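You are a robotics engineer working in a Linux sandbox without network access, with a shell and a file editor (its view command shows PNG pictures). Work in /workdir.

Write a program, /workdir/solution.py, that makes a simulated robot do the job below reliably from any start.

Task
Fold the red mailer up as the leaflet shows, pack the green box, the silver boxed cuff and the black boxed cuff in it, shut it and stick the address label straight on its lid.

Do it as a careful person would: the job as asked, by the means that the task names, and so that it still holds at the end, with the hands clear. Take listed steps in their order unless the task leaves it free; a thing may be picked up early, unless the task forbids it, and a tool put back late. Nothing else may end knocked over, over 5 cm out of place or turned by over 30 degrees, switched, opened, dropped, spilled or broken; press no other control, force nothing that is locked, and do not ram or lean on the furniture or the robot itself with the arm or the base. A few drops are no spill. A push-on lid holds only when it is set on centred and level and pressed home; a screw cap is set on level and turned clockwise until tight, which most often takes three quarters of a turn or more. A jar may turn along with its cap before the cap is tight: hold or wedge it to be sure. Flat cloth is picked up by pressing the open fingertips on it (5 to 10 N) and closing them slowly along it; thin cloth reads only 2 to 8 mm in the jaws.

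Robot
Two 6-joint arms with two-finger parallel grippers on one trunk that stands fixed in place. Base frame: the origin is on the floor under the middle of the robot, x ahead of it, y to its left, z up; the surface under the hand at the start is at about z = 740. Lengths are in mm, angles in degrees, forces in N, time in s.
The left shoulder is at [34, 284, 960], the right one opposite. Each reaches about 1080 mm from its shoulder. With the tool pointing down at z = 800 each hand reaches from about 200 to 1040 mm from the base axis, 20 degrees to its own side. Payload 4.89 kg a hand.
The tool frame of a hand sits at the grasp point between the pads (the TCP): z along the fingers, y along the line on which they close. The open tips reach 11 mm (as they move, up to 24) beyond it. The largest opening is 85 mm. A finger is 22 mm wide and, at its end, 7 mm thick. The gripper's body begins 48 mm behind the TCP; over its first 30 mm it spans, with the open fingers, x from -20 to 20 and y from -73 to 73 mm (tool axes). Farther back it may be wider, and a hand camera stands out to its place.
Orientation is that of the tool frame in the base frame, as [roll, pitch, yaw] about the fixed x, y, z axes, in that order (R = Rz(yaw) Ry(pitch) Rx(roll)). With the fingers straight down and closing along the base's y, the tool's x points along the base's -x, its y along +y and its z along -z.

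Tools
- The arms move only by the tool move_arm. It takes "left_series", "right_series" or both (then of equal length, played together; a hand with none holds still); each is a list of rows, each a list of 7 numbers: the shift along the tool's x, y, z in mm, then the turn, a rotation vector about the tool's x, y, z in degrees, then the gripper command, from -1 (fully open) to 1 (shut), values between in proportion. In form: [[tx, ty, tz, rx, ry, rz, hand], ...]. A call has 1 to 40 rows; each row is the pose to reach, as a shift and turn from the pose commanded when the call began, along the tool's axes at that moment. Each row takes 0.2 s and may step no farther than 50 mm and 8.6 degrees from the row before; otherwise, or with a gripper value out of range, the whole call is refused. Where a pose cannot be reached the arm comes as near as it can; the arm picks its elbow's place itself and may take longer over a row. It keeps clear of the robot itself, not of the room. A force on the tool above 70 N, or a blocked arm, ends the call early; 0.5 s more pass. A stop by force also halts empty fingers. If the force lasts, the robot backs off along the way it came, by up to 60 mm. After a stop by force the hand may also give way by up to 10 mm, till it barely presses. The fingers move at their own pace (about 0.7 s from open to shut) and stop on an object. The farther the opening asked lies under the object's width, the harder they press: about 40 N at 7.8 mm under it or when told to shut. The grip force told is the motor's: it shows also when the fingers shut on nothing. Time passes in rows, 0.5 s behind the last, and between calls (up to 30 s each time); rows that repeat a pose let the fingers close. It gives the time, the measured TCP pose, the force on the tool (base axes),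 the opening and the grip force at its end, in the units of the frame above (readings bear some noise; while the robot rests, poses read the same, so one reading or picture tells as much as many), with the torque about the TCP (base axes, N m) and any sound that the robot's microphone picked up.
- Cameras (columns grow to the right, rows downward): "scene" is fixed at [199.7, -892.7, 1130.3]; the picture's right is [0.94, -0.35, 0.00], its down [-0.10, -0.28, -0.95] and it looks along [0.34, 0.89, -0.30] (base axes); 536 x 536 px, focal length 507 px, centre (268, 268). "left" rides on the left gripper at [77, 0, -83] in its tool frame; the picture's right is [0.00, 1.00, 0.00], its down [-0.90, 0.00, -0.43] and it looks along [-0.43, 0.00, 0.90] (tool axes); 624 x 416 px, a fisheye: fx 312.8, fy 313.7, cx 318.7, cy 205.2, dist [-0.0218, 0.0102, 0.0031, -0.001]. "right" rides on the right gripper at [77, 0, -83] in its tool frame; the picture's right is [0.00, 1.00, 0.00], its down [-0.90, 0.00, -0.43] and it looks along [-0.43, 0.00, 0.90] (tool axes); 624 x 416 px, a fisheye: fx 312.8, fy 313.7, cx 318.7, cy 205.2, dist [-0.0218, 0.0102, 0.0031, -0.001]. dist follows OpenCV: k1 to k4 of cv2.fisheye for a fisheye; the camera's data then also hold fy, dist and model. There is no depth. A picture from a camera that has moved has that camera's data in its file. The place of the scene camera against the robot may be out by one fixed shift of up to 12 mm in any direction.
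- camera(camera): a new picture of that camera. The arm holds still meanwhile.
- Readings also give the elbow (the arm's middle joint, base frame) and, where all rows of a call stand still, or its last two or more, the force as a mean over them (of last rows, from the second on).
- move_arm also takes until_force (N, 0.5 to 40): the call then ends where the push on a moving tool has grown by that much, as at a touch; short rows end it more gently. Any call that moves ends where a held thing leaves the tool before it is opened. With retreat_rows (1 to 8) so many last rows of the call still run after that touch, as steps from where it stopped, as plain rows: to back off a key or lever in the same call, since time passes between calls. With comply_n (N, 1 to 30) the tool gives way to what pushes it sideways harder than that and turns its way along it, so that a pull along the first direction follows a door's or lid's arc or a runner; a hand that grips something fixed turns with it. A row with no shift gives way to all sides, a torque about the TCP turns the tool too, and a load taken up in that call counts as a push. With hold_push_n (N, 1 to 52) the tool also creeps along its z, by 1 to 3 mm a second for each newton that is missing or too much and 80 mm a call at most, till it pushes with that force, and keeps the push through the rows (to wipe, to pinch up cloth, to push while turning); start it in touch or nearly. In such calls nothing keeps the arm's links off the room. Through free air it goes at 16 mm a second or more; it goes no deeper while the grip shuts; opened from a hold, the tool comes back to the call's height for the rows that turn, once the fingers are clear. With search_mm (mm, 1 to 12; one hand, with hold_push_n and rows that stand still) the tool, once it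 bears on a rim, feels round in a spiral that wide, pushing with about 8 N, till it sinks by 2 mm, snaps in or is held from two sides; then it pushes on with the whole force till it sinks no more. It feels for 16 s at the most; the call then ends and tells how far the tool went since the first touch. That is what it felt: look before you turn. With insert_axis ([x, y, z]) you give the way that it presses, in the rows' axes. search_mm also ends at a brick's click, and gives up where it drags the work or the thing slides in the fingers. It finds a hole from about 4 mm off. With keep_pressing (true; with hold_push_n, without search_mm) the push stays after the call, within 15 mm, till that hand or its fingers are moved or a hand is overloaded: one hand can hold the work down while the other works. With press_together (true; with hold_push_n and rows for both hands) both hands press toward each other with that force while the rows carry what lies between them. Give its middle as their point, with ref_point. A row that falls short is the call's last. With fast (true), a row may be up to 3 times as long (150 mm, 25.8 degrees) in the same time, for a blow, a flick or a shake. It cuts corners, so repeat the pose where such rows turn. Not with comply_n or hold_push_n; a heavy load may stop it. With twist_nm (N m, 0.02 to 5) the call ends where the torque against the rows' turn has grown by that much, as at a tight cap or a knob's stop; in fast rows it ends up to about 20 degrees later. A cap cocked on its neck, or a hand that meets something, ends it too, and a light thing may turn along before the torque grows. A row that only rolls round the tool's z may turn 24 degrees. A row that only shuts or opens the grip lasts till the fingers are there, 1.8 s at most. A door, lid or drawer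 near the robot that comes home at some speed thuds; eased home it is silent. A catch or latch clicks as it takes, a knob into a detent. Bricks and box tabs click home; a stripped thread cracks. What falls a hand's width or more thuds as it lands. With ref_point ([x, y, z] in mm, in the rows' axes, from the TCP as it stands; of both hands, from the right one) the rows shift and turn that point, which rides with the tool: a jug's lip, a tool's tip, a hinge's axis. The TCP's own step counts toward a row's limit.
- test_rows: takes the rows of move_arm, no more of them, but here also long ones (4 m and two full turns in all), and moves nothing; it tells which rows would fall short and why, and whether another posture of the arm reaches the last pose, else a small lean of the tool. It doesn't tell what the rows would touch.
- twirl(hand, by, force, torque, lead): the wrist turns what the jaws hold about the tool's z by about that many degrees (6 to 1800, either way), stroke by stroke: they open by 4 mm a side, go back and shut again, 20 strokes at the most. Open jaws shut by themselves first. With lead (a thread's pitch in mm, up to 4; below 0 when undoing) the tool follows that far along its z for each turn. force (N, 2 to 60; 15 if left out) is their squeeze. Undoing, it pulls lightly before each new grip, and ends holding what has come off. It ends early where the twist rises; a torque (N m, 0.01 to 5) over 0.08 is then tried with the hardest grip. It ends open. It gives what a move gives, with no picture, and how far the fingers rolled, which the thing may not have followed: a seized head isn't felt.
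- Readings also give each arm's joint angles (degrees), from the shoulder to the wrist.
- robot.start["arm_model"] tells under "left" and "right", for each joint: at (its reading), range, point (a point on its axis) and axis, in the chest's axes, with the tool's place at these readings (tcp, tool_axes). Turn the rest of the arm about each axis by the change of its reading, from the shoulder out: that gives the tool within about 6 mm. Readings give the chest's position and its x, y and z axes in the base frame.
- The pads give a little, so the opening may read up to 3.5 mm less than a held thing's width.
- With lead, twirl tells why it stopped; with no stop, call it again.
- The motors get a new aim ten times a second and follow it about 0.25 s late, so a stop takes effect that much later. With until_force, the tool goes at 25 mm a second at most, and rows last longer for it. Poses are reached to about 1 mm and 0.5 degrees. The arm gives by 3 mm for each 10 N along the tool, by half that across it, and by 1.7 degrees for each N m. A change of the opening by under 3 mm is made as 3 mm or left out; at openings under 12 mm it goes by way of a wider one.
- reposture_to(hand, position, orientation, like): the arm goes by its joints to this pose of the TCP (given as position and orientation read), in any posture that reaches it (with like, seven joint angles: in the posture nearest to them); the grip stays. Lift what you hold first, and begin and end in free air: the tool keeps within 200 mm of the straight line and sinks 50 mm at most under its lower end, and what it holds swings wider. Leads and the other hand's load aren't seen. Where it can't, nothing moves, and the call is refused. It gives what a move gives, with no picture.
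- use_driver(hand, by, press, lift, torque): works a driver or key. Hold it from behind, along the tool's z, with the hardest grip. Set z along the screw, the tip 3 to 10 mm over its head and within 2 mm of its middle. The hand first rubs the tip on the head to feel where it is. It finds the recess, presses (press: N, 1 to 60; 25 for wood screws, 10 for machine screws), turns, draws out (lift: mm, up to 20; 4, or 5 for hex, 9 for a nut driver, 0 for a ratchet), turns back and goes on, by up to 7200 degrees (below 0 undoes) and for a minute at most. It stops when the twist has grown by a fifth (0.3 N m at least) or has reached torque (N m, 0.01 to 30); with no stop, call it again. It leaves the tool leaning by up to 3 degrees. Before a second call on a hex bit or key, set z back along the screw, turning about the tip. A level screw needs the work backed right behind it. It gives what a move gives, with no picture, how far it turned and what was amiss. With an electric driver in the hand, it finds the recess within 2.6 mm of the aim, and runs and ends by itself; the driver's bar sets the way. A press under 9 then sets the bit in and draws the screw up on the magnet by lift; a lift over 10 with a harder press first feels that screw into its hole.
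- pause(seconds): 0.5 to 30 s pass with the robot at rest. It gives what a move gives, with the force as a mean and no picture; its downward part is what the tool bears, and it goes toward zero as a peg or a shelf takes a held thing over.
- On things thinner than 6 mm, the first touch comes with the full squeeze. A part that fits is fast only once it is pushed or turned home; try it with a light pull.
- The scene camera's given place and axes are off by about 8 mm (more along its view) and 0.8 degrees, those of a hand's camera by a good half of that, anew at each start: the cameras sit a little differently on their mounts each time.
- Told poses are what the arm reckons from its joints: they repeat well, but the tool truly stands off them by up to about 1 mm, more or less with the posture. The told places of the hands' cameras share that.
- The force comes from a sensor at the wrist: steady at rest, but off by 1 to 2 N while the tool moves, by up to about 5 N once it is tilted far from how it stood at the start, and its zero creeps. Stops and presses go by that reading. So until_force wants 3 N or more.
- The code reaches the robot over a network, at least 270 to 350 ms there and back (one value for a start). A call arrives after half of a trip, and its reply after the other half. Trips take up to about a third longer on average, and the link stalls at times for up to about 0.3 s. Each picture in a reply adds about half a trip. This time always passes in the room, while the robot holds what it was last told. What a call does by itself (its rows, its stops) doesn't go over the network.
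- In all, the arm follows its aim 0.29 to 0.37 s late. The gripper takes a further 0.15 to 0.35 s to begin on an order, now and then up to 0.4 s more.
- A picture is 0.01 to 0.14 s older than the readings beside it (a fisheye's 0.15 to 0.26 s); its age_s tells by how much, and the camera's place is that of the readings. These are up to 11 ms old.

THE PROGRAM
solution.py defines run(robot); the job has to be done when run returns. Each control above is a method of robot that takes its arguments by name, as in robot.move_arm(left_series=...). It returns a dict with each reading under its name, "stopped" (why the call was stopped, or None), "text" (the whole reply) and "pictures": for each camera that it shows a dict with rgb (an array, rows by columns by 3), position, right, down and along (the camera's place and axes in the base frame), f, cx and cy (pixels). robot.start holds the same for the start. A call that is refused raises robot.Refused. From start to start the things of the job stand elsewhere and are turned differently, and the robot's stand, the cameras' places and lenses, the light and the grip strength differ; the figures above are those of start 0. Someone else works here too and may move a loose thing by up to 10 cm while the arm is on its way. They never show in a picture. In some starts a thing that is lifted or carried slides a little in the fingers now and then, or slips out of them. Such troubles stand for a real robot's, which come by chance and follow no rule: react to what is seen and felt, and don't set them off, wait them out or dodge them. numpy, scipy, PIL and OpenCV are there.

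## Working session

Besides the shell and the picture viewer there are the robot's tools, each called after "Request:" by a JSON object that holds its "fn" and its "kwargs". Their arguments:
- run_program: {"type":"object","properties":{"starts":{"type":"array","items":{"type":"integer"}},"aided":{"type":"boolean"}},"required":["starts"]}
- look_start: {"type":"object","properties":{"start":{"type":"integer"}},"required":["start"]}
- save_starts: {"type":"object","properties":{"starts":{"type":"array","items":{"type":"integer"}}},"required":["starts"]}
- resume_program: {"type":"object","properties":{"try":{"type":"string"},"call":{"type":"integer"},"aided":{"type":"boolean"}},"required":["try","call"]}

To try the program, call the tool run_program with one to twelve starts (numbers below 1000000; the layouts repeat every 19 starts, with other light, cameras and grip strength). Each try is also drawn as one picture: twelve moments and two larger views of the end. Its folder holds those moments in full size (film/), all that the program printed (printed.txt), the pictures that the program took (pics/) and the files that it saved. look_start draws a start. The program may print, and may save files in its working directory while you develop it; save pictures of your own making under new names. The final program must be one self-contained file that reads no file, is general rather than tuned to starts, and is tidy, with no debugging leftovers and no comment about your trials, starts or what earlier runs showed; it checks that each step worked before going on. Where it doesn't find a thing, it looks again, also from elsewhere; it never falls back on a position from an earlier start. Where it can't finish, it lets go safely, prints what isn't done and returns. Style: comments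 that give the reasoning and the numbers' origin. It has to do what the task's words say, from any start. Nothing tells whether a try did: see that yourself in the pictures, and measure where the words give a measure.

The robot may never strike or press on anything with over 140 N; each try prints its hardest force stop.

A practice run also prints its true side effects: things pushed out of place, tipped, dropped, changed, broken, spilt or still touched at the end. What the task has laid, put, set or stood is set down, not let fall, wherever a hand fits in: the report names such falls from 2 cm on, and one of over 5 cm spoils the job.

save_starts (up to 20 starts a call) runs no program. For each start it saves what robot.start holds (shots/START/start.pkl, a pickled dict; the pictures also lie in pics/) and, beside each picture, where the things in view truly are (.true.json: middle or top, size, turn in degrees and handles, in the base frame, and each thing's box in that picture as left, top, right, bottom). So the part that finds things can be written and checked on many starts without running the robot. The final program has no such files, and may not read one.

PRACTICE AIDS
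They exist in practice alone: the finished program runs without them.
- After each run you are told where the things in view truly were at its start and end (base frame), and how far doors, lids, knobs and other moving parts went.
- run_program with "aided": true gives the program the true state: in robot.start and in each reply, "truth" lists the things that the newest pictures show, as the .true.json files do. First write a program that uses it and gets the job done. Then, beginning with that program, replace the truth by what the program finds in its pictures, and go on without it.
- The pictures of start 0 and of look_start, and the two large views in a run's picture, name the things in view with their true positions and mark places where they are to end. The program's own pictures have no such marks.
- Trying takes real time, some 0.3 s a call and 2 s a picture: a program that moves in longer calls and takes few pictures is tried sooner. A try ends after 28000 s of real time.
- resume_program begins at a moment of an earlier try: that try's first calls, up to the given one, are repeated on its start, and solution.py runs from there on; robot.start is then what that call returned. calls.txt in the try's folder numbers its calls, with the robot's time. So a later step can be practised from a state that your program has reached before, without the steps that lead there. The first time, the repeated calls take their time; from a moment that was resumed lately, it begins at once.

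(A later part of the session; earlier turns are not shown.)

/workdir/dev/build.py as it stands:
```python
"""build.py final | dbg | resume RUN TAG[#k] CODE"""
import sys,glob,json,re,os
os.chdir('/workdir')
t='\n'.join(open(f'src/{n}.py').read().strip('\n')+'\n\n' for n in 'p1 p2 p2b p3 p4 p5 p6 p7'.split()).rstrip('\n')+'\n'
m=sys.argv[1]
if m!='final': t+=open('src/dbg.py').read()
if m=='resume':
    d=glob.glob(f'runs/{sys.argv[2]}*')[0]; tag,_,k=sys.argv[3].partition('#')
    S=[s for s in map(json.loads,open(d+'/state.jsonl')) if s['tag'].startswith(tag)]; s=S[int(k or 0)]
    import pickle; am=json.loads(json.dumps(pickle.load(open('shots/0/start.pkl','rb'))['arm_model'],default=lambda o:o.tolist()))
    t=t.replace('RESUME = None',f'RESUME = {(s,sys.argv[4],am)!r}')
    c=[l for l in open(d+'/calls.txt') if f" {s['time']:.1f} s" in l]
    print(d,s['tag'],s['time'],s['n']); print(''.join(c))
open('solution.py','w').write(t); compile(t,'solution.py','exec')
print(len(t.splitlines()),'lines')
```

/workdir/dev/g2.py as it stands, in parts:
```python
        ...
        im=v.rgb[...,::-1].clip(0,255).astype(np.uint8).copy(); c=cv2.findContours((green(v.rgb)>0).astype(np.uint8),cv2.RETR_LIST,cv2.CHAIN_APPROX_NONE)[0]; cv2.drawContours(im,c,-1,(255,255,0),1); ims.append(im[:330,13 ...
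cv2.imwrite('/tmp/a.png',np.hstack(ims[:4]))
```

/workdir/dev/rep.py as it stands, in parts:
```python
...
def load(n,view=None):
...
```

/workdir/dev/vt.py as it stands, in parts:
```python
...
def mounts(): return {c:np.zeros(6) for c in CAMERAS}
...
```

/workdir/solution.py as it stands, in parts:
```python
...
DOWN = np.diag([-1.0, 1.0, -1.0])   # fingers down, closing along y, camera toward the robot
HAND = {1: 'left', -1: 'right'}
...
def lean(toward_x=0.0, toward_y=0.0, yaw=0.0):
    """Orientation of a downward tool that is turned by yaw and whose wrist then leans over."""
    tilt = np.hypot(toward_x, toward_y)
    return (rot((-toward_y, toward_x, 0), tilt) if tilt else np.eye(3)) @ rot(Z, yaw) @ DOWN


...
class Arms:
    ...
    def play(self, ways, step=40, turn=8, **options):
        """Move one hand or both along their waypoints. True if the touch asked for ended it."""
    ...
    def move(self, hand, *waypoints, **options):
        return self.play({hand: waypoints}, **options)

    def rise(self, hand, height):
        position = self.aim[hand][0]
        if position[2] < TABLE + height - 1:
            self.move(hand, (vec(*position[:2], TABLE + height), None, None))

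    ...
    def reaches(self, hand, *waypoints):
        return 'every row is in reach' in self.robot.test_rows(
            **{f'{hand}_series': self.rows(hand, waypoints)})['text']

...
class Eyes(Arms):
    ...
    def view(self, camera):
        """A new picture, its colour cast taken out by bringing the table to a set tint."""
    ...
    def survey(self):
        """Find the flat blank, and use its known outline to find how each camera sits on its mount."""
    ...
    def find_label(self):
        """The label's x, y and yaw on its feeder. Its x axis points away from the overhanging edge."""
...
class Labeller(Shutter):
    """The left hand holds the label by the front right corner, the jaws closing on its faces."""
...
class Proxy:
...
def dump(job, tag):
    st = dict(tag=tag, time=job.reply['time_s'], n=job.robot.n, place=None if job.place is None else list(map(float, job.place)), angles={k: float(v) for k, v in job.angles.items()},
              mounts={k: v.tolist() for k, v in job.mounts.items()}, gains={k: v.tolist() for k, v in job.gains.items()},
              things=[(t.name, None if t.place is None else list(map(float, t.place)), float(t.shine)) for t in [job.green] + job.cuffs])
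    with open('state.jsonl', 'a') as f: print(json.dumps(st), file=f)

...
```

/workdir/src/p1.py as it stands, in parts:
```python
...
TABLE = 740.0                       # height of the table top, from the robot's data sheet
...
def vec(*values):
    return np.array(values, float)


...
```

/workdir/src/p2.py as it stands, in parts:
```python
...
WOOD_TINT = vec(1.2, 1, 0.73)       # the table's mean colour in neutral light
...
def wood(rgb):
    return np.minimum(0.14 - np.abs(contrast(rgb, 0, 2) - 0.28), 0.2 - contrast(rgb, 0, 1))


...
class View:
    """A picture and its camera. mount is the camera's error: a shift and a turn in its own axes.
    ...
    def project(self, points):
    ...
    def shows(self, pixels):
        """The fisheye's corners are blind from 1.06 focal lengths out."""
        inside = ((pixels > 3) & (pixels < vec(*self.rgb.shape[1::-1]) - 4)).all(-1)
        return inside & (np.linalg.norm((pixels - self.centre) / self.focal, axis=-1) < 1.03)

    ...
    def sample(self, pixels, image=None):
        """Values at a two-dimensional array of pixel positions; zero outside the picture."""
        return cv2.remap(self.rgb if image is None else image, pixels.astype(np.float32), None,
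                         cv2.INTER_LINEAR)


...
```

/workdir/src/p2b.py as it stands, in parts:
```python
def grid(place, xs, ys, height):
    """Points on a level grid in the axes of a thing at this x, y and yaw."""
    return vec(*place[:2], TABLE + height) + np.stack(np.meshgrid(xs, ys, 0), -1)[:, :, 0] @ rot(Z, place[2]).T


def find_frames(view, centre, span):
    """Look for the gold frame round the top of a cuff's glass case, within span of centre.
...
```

```bash
cd /workdir && cat dev/data.py; cat src/p6.py; python -c "
import json;d=json.load(open('shots/22/pics/000_right.true.json'));print(str(d)[:600])"
```

```text
import json,glob,os,numpy as np
from cam import load
def shots(run):
    """camera calls of a try: dicts with tag, cam, truth, readings, file"""
    d=glob.glob(f'/workdir/runs/{run}')[0]; F=sorted(f for f in glob.glob(d+'/pics/*.png') if not os.path.basename(f).startswith('000_')); F.sort(key=lambda f:int(os.path.basename(f).split('_')[0]))
    L=[json.loads(l) for l in open(d+'/truth.jsonl')]
    assert len(F)==len(L),(len(F),len(L))
    for t,f in zip(L,F): t['file']=f; t['T']={k['name'].replace('red mailer ',''):k for k in t['truth']}
    return L
# ----------------------------------------------------------------------------------------- packing

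OVER_WALL = 112                     # the walls' 82 mm, and as much as a thing can slide while it is held


class Packer(Folder):
    """Things are carried 15 mm over the table where they can be, so that a slip does no harm."""

    def plan_grip(self, thing):
        """Orientation, width between the jaws and fingertip height of a grip that the arm can reach.

        Close to the robot's body the hand has to lean away from it, about its closing direction.
        """
        length, width, top = thing.size
        floor = 3 if self.in_tray(thing.place) else 0
        for tilt in (0, 15, 25):
            for across, turn in [(width, 0)] + [(length, 90)] * (tilt > 0 and length < 70):
                yaw = (thing.place[2] + turn + 90) % 180 - 90
                for height in floor + 0.2 * tilt + vec(*thing.heights):
                    for R in (lean(yaw=yaw), lean(yaw=yaw - np.copysign(180, yaw))):
                        R = rot(R[:, 1], tilt * np.sign(R[1, 1])) @ R
                        position, now, gap = self.aim[thing.hand]
                        if self.reaches(thing.hand, (position, blend(now, R, 0.5), gap), *[
                                (vec(*thing.place[:2], TABLE + z) - R[:, 2] * tip_reach(across), R, gap)
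                                for z in (top + 50, height - 2)]):
                            return R, across, height
        raise Trouble(f'the {thing.name} is out of reach')

    def grasp(self, thing):
        """Look, come close, look again in case the thing was moved meanwhile, and grip it."""
        hand, top = thing.hand, thing.size[2]
        margin = 24
        for _ in range(6):
            self.rise(hand, top + 125)
            # The camera is on the robot's side of the hand, so it also sees from farther out.
            for out in (0, 50, 100):
                above = vec(thing.place[0] + out, thing.place[1], TABLE + top + 125), None, min(85, thing.size[1] + 24)
                if self.reaches(hand, (above[0], self.aim[hand][1], above[2])):
                    self.move(hand, (vec(*above[0][:2], self.aim[hand][0][2]), None, above[2]), above)
                    break
            self.find(thing)
            x, y = self.local(thing.place)
            if self.angles['front'] > 80 and abs(x) < 130 and 113 < abs(y) < 190:
                # There is no room for the hand between the thing and the tray: draw the tray away.
                self.hover()
                self.recentre(self.place[:2] - (0, np.sign(y) * (215 - abs(y))))
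                continue
            R, across, height = self.plan_grip(thing)
            planned, opening = thing.place, min(85, across + margin)

            def at(z):
                return vec(*thing.place[:2], TABLE + z) - R[:, 2] * tip_reach(across), R, opening

            def approach():
                self.move(hand, at(self.aim[hand][0][2] - TABLE - tip_reach(across)), at(top + 15), step=25)

            approach()
            self.find(thing)
            if np.linalg.norm(thing.place[:2] - planned[:2]) > 8:
                continue
            approach()
            if self.move(hand, at(height), until_force=4):
                # A finger has met a neighbour: go again with the jaws less wide.
                margin = 10
                continue
            # 6 mm under the width makes about 30 N.
            self.move(hand, jaws(across - 6), STAY)
            if abs(self.gap(hand) - across) < 3.5:
                return across
            self.move(hand, jaws(opening), STAY)
        raise Trouble(f'the {thing.name} cannot be gripped')

    def bring(self, thing, route):
        """Carry a thing through the legs of (x, y, lift, yaw) that route yields, setting it down after each.

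        route is told whether the hand is upright. Returns False if the thing slipped out on the way.
        """
        hand, across = thing.hand, self.grasp(thing)
        position, R, _ = self.aim[hand]
        offset = position - vec(*thing.place[:2], TABLE + 3 * self.in_tray(thing.place))
        # The thing looks the same after half a turn; count its yaw as near the hand's as can be.
        hand_yaw = lean_of(R)[2]
        yaw = hand_yaw + (thing.place[2] - hand_yaw + 90) % 180 - 90
        if across == thing.size[1]:
            yaw = hand_yaw

        def carry(leg, **options):
            turns = [rot(Z, (yaw if goal[3] is None else goal[3]) - yaw) for goal in leg]
            touched = self.move(hand, *[(vec(*goal[:2], TABLE + goal[2]) + turn @ offset, turn @ R, None)
                                        for goal, turn in zip(leg, turns)], **options)
            if self.gap(hand) < across - 4:
                raise Slip(f'the {thing.name} slipped out')
            return touched

        def lower(goal):
            """Go down until something bears the thing, and tell how high over the table that is."""
            if not carry([(*goal[:2], -10, goal[3])], until_force=4):
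                raise Trouble(f'nothing bears the {thing.name}')
            return self.pose(hand)[0][2] - offset[2] - TABLE

        self.carrying = hand, thing.name
        try:
            carry([(*thing.place[:2], 15, None)], step=5)
            for leg in route(R[2, 2] < -0.99):
                carry(leg, step=25)
                height = lower(leg[-1])
                if height > 45:
                    # It has come down on a wall: take it back.
                    carry(leg[::-1], step=25)
                    lower(leg[0])
                if height > 6:
                    # It has slid in the fingers, and goes no farther without a new grip.
                    break
            self.move(hand, jaws(across + 12), STAY)
            arrived = True
        except Slip as slip:
            print(slip)
            arrived = False
        self.carrying = None
        thing.place = vec(*self.pose(hand)[0][:2], 0)
        self.rise(hand, 175)
        return arrived

    def free_spots(self):
        """Two bare spots of table beyond the blank's right flap, for the cuffs to wait on."""
        self.move('right', (vec(580, -560, TABLE + 300), DOWN, 85))
        view, around = self.view('right'), np.linspace(-55, 55, 12)
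        spots = []
        for spot in ((540, -630), (690, -630), (390, -630), (540, -760), (690, -760)):
            rgb = view.sample(view.project(grid((*spot, 0), around, around, 0)))
            if np.sum(wood(rgb) > 0) > max(40, 0.85 * np.sum(black(rgb) < 0)):
                spots.append(spot)
        if len(spots) < 2:
            raise Trouble('there is no room to put the cuffs aside')
        return sorted(spots[:2])

    def clear_table(self):
        """The cuffs stand where the right arm has to fold, so they are put aside first."""
        self.play({hand: [(vec(520, side * 300, TABLE + 280), DOWN, 85)] for side, hand in HAND.items()})
        for cuff in self.cuffs:
            self.find(cuff)
        # Near goes to near, and the outer cuff first, so that neither crosses the other's way.
        plan = zip(sorted(self.cuffs, key=lambda cuff: cuff.place[0]), self.free_spots())
        for cuff, spot in sorted(plan, key=lambda pair: pair[0].place[1]):
            if not any(self.bring(cuff, lambda upright: [[(*spot, 15, 0)]]) for _ in range(4)):
                raise Trouble('a cuff keeps slipping')
            self.find(cuff)
        self.cuffs.sort(key=lambda cuff: -cuff.shine)
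        self.cuffs[0].name, self.cuffs[1].name = 'silver boxed cuff', 'black boxed cuff'

    def put_in(self, thing, x, y):
        """Set a thing at this spot of the tray's floor, its length along x, and see that it is there."""
        side = 1 if thing.hand == 'left' else -1

        def spot(x, y, lift):
            return *(self.origin + self.axes @ vec(x, y, 0))[:2], lift, self.place[2]

        def route(upright):
            here = self.local(thing.place)
            if not upright:
                # A leaning hand does not fit the tray: set the thing down where it can be taken upright.
                yield [spot(-60, side * 300, 15)]
                return
            start = (*thing.place[:2], OVER_WALL, None)
            if side * here[1] > 220:
                # Straight inward first, past the other cuff, and then up beside the tray.
                yield [spot(here[0], side * min(side * here[1], 350), 15), spot(-10, side * 250, 15)]
                start = spot(-10, side * 250, OVER_WALL)
                self.look()
            yield [start, spot(x, y, OVER_WALL)]

        self.move(HAND[-side], self.tip((-20, -side * 230, 200), DOWN, 85))
        for _ in range(5):
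            if self.bring(thing, route):
                self.find(thing)
                self.look()
                askew = (thing.place[2] - self.place[2] + 90) % 180 - 90
                # A shorter thing has that much more room along the tray's depth.
                if (np.abs((*(self.local(thing.place) - (x, y)), askew)) < (51 - thing.size[0] / 2, 6, 8)).all():
                    return
        raise Trouble(f'the {thing.name} does not get into its place')

    def pack(self):
        """The green box in the middle and a cuff on either side, clear of the wings and the tuck flap."""
        self.recentre(FOLDING_PLACE)
        self.move('left', (vec(420, 330, TABLE + 260), DOWN, 85))
        self.find(self.green)
        self.make_sure({}, self.put_in, self.green, 12, 0)
        for cuff, y in zip(self.cuffs, (54, -54)):
            self.make_sure({}, self.put_in, cuff, 11, y)


{'time_s': 0.0, 'things': [{'name': 'red mailer', 'centre': [439.0, 45.0, 741.0], 'size': [226.0, 133.0, 3.0], 'yaw': -102.0, 'tilt': 0, 'foot_top_z': [740.0, 743.0], 'box': [354, -30, 556, 133]}, {'name': 'green box', 'centre': [515.0, 413.0, 751.0], 'size': [55.0, 40.0, 22.0], 'yaw': -2.0, 'tilt': 0, 'foot_top_z': [740.0, 762.0], 'box': [609, 119, 641, 159]}, {'name': 'red mailer inside', 'top': [443.0, 44.0, 743.0], 'size': [182.0, 106.0], 'yaw': -102.0}, {'name': 'boxed cuff', 'centre': [692.0, -239.0, 774.0], 'size': [84.0, 58.0, 68.0], 'yaw': -17.0, 'tilt': 0, 'foot_top_z': [740.0, 807.0
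```

```bash
cd /workdir/dev && cat > cuf2.py <<'E'
from vt import *
import glob,json,multiprocessing as mp
def startview(s,cam='right'):
    st=pickle.load(open(f'/workdir/shots/{s}/start.pkl','rb')); v=View(cam,st['pictures'][cam],np.zeros(6),np.zeros((1,3)))
    tint=np.median(v.rgb[wood(v.rgb)>0],0); v.rgb=v.rgb*(WOOD_TINT*tint[1]/tint).astype(np.float32)
    T=json.load(open(f'/workdir/shots/{s}/pics/000_{cam}.true.json'))['things']
    return st,v,T
def one(s):
    st,v,T=startview(s); C=[t for t in T if t['name']=='boxed cuff']
    p=vec(*st['right_position']); F=find_frames(v,p[:2],p[2]-TABLE); o=[]
    for k in C:
        c=vec(*k['centre']); px=v.project(c+(0,0,34)); m=[f for f in F if np.hypot(f[1]-c[0],f[2]-c[1])<15]
        o.append(f"{(m[0][0] if m else 0):.2f}@{np.linalg.norm(c[:2]-p[:2]):.0f}({px[0]:.0f},{px[1]:.0f})")
    fa=[f[0] for f in F if all(np.hypot(f[1]-k['centre'][0],f[2]-k['centre'][1])>=15 for k in C)]
    return f"{s} h{p[2]-TABLE:.0f} {' '.join(o)} false {max(fa+[0]):.2f}"
if __name__=='__main__':
    S=sorted(int(os.path.basename(d)) for d in glob.glob('/workdir/shots/*'))
    R=mp.Pool(2).map(one,S)
    for a,b in zip(R[::2],R[1::2]+['']): print(a.ljust(62),b)
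E
time python cuf2.py
```

```text
0 h257 0.56@88(234,187) 0.00@217(331,323) false 0.00           1 h280 0.65@158(169,146) 0.53@141(319,266) false 0.00
2 h282 0.37@34(345,122) 0.00@235(235,-67) false 0.00           3 h282 0.70@123(257,236) 0.45@139(189,98) false 0.00
4 h240 0.56@50(269,124) 0.72@178(145,197) false 0.00           5 h268 0.19@171(354,287) 0.68@102(221,181) false 0.00
6 h300 0.41@205(378,284) 0.68@88(235,148) false 0.00           7 h314 0.69@129(205,149) 0.00@220(207,260) false 0.00
8 h301 0.75@46(334,179) 0.67@162(175,101) false 0.00           9 h314 0.42@128(288,22) 0.00@378(296,-165) false 0.00
10 h323 0.74@107(321,222) 0.19@189(234,-8) false 0.00          11 h274 0.00@102(223,176) 0.44@158(274,273) false 0.00
12 h308 0.38@180(257,265) 0.64@176(165,139) false 0.00         13 h246 0.64@53(327,95) 0.38@167(243,284) false 0.00
14 h344 0.61@43(292,157) 0.56@184(172,127) false 0.00          15 h302 0.63@140(202,182) 0.12@90(371,200) false 0.00
16 h250 0.00@252(274,341) 0.22@139(179,186) false 0.00         17 h328 0.68@86(301,203) 0.57@148(207,183) false 0.00
18 h312 0.49@150(243,20) 0.37@143(313,251) false 0.00          22 h279 0.27@184(227,267) 0.40@172(157,142) false 0.00
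40 h338 0.20@90(386,166) 0.42@159(296,-4) false 0.00           41 h313 0.24@171(276,262) 0.49@115(216,145) false 0.00
42 h278 0.73@21(300,156) 0.61@169(184,215) false 0.00          43 h304 0.34@130(433,165) 0.57@110(305,35) false 0.00
44 h314 0.42@167(307,266) 0.64@182(162,131) false 0.00         45 h248 0.62@34(284,140) 0.47@148(271,281) false 0.00
46 h303 0.36@129(338,244) 0.72@151(191,173) false 0.00         47 h309 0.66@19(304,147) 0.00@243(309,-81) false 0.00
48 h244 0.52@43(353,121) 0.00@310(248,-153) false 0.00         49 h272 0.55@52(320,93) 0.49@82(363,213) false 0.00
50 h342 0.32@99(363,196) 0.29@96(282,57) false 0.00            51 h298 0.72@62(259,141) 0.00@247(208,287) false 0.00
52 h338 0.53@39(320,165) 0.55@149(195,133) false 0.00          53 h266 0.38@226(128,204) 0.67@84(292,225) false 0.00
54 h290 0.50@182(324,287) 0.63@81(246,110) false 0.00          55 h267 0.74@50(300,196) 0.63@135(187,172) false 0.00
56 h294 0.22@225(166,2) 0.36@141(245,237) false 0.00           57 h314 0.51@156(189,170) 0.19@224(279,294) false 0.00
58 h254 0.52@201(121,130) 0.46@121(280,259) false 0.00         60 h318 0.00@180(241,252) 0.40@161(179,136) false 0.00
61 h319 0.00@83(265,185) 0.17@229(174,231) false 0.14          62 h345 0.00@191(289,264) 0.37@188(181,176) false 0.00
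63 h246 0.00@168(317,304) 0.59@171(142,150) false 0.00         64 h268 0.48@100(271,51) 0.56@88(256,207) false 0.00
65 h324 0.00@68(380,136) 0.25@139(224,55) false 0.00           66 h295 0.52@106(363,48) 0.00@353(364,-156) false 0.00
67 h319 0.16@155(297,255) 0.36@170(206,34) false 0.00          68 h251 0.56@31(286,167) 0.48@133(334,275) false 0.00
69 h270 0.66@55(308,201) 0.62@158(201,34) false 0.00           70 h247 0.48@87(249,214) 0.00@298(204,342) false 0.00
71 h341 0.63@66(267,109) 0.50@222(149,84) false 0.00           72 h239 0.70@62(249,167) 0.37@133(457,193) false 0.00
73 h316 0.60@209(333,288) 0.65@59(265,129) false 0.00          74 h300 0.68@113(240,203) 0.40@208(149,183) false 0.00
75 h318 0.19@216(182,7) 0.00@138(256,230) false 0.14           76 h264 0.74@56(259,139) 0.54@178(355,293) false 0.00
77 h311 0.67@82(250,106) 0.46@138(389,228) false 0.00          78 h323 0.00@112(417,140) 0.00@196(325,-38) false 0.15
79 h245 0.00@141(231,258) 0.00@158(152,110) false 0.13         
real	0m53.549s
user	1m27.911s
sys	0m8.494s
```

```bash
cd /workdir/dev && cat > /tmp/crop.py <<'E'
import sys; sys.path.insert(0,'/workdir/dev')
from cuf2 import *
rows=[]
for s in map(int,sys.argv[1:]):
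    st,v,T=startview(s)
    for k in [t for t in T if t['name']=='boxed cuff']:
        px=v.project(vec(*k['centre'])+(0,0,10))
        if not v.shows(px): continue
        c=cv2.getRectSubPix(np.clip(v.rgb,0,255).astype(np.uint8),(100,100),tuple(map(float,px))); c=cv2.resize(c,None,fx=2,fy=2,interpolation=cv2.INTER_CUBIC)[...,::-1].copy()
        cv2.putText(c,str(s),(3,14),0,.5,(0,255,255),1); rows.append(c)
while len(rows)%5: rows.append(np.zeros_like(rows[0]))
cv2.imwrite('/tmp/a.png',np.vstack([np.hstack(rows[i:i+5]) for i in range(0,len(rows),5)]))
E
python /tmp/crop.py 79 78 75 65 61 11 15 55
```

```text
(no output)
```

View /tmp/a.png

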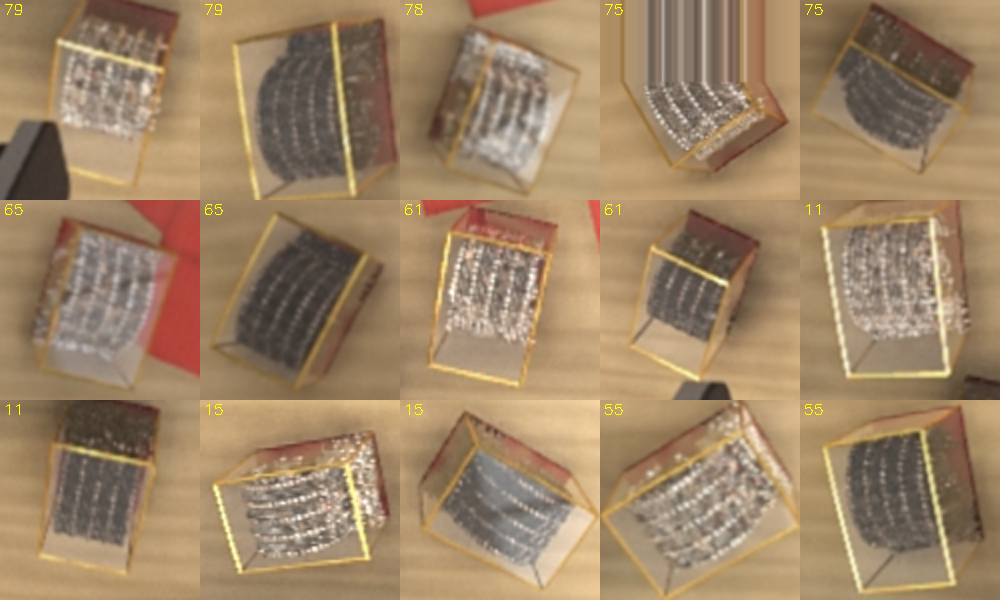

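```bash
cd /workdir/dev && python - <<'E'
import glob,json,collections,os
D=collections.defaultdict(lambda:collections.defaultdict(set))
for d in glob.glob('/workdir/shots/*'):
    s=int(os.path.basename(d))
    for f in glob.glob(d+'/pics/*.true.json'):
        for t in json.load(open(f))['things']:
            if 'size' in t: D[t['name']][tuple(t['size'])].add(s)
for n in D:
    if len(D[n])>1 or 'wall' not in n: print(n,{k:len(v) for k,v in D[n].items()})
import pickle
for s in (61,79,11,55,0):
    st=pickle.load(open(f'/workdir/shots/{s}/start.pkl','rb')); p=st['pictures']['right']; print(s,{k:p[k] for k in p if k not in('rgb',)})
E
```

```text
red mailer {(226.0, 133.0, 3.0): 59}
green box {(55.0, 40.0, 22.0): 59}
red mailer inside {(182.0, 106.0): 59}
boxed cuff {(84.0, 58.0, 68.0): 59}
address label {(100.0, 100.0, 0.0): 59}
label feeder {(120.0, 118.0, 75.0): 57}
mailer leaflet {(420.0, 193.0, 265.0): 1}
61 {'position': array([ 466.1, -137.8, 1140.9]), 'right': array([ 0.001 ,  1.    , -0.0014]), 'down': array([ 9.021e-01, -2.000e-04,  4.315e-01]), 'along': array([ 0.4315, -0.0016, -0.9021]), 'f': 312.8, 'cx': 318.7, 'cy': 205.2, 'fy': 313.7, 'dist': array([-0.0218,  0.0102,  0.0031, -0.001 ]), 'model': 'fisheye', 'age_s': 0.18}
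79 {'position': array([ 508.2, -148.2, 1065.9]), 'right': array([-0.0016,  1.    ,  0.    ]), 'down': array([0.9028, 0.0015, 0.4302]), 'along': array([ 4.302e-01,  7.000e-04, -9.028e-01]), 'f': 312.8, 'cx': 318.7, 'cy': 205.2, 'fy': 313.7, 'dist': array([-0.0218,  0.0102,  0.0031, -0.001 ]), 'model': 'fisheye', 'age_s': 0.254}
11 {'position': array([ 490.6, -197.7, 1096.9]), 'right': array([ 9.e-04,  1.e+00, -3.e-04]), 'down': array([ 9.027e-01, -7.000e-04,  4.303e-01]), 'along': array([ 4.303e-01, -7.000e-04, -9.027e-01]), 'f': 312.8, 'cx': 318.7, 'cy': 205.2, 'fy': 313.7, 'dist': array([-0.0218,  0.0102,  0.0031, -0.001 ]), 'model': 'fisheye', 'age_s': 0.164}
55 {'position': array([ 503. , -140.1, 1089.5]), 'right': array([ 5.e-04,  1.e+00, -8.e-04]), 'down': array([ 9.028e-01, -1.000e-04,  4.301e-01]), 'along': array([ 4.301e-01, -9.000e-04, -9.028e-01]), 'f': 312.8, 'cx': 318.7, 'cy': 205.2, 'fy': 313.7, 'dist': array([-0.0218,  0.0102,  0.0031, -0.001 ]), 'model': 'fisheye', 'age_s': 0.184}
0 {'position': array([ 436.5, -295.5, 1080.2]), 'right': array([-1.1e-03,  1.0e+00,  8.0e-04]), 'down': array([9.025e-01, 6.000e-04, 4.308e-01]), 'along': array([ 0.4308,  0.0012, -0.9025]), 'f': 312.8, 'cx': 318.7, 'cy': 205.2, 'fy': 313.7, 'dist': array([-0.0218,  0.0102,  0.0031, -0.001 ]), 'model': 'fisheye', 'age_s': 0.21}
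```

```bash
cd /workdir/dev && cat > /tmp/top.py <<'E'
import sys; sys.path.insert(0,'/workdir/dev')
from cuf2 import *
rows=[]
for s in map(int,sys.argv[1:]):
    st,v,T=startview(s)
    for k in [t for t in T if t['name']=='boxed cuff']:
        px=v.project(vec(*k['centre'])+(0,0,10))
        if not v.shows(px): continue
        g=np.arange(-100,100)*.6
        P=v.project(grid((*k['centre'][:2],k['yaw']),g,g[25:-25],67))
        c=np.clip(v.sample(P),0,255).astype(np.uint8)[...,::-1].copy()
        for a in (-1,1):
            for b in (-1,1): cv2.circle(c,(int(100+a*41/.6),int(75+b*28/.6)),2,(255,0,0),-1)
        cv2.putText(c,str(s),(3,14),0,.5,(0,255,255),1); rows.append(c)
while len(rows)%5: rows.append(np.zeros_like(rows[0]))
cv2.imwrite('/tmp/a.png',np.vstack([np.hstack(rows[i:i+5]) for i in range(0,len(rows),5)]))
E
python /tmp/top.py 79 78 75 65 61 11 15 55
```

```text
(no output)
```

View /tmp/a.png

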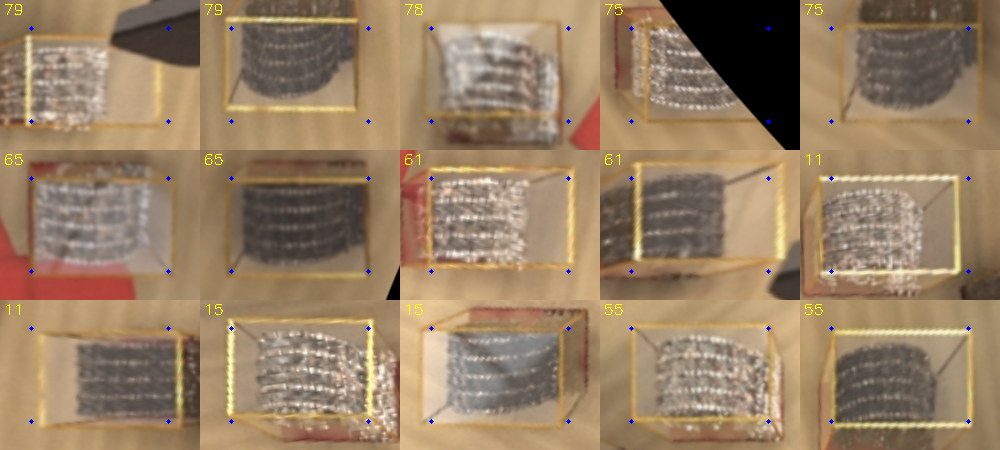

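```bash
cd /workdir && python dev/build.py dbg && cat >> solution.py <<'E'

def _collect(p):
    job = Labeller(p)
    job.survey(); dump(job, 'surveyed'); print({k: v.round(1).tolist() for k, v in job.mounts.items()})
    job.play({hand: [(vec(520, side * 300, TABLE + 280), DOWN, 85)] for side, hand in HAND.items()})
    def far(): job.view('right'); job.view('left')
    far(); T = dict(p.T)
    def mid(h): job.view(h)
    def near(h): job.view(h)
    for n, t in T.items():
        if 'cuff' in n or 'green' in n:
            h = 'right' if 'cuff' in n else 'left'; top = t['size'][2]; c = t['centre']; yaw = (t['yaw'] + 90) % 180 - 90
            try:
                for out in (0, 50, 100):
                    w = (vec(c[0] + out, c[1], TABLE + top + 125), DOWN, 82)
                    if job.reaches(h, w): job.move(h, w); mid(h); break
                w = (vec(c[0], c[1], TABLE + top + 15 + 20), lean(yaw=yaw), 82)
                if job.reaches(h, w): job.move(h, w); near(h)
                job.rise(h, 200)
            except Trouble as e: print(e)
    job.rise('left', 280); job.move('left', (vec(540, 300, TABLE + 280), DOWN, 85))
    place = job.find_label()
    job.move('left', (vec(*place[:2], TABLE + 220), lean(yaw=place[2]), 85)); job.find_label()
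def run(robot):
    try: _collect(Proxy(robot))
    except Exception: print(traceback.format_exc()[-800:])
E
```

```text
1787 lines
```

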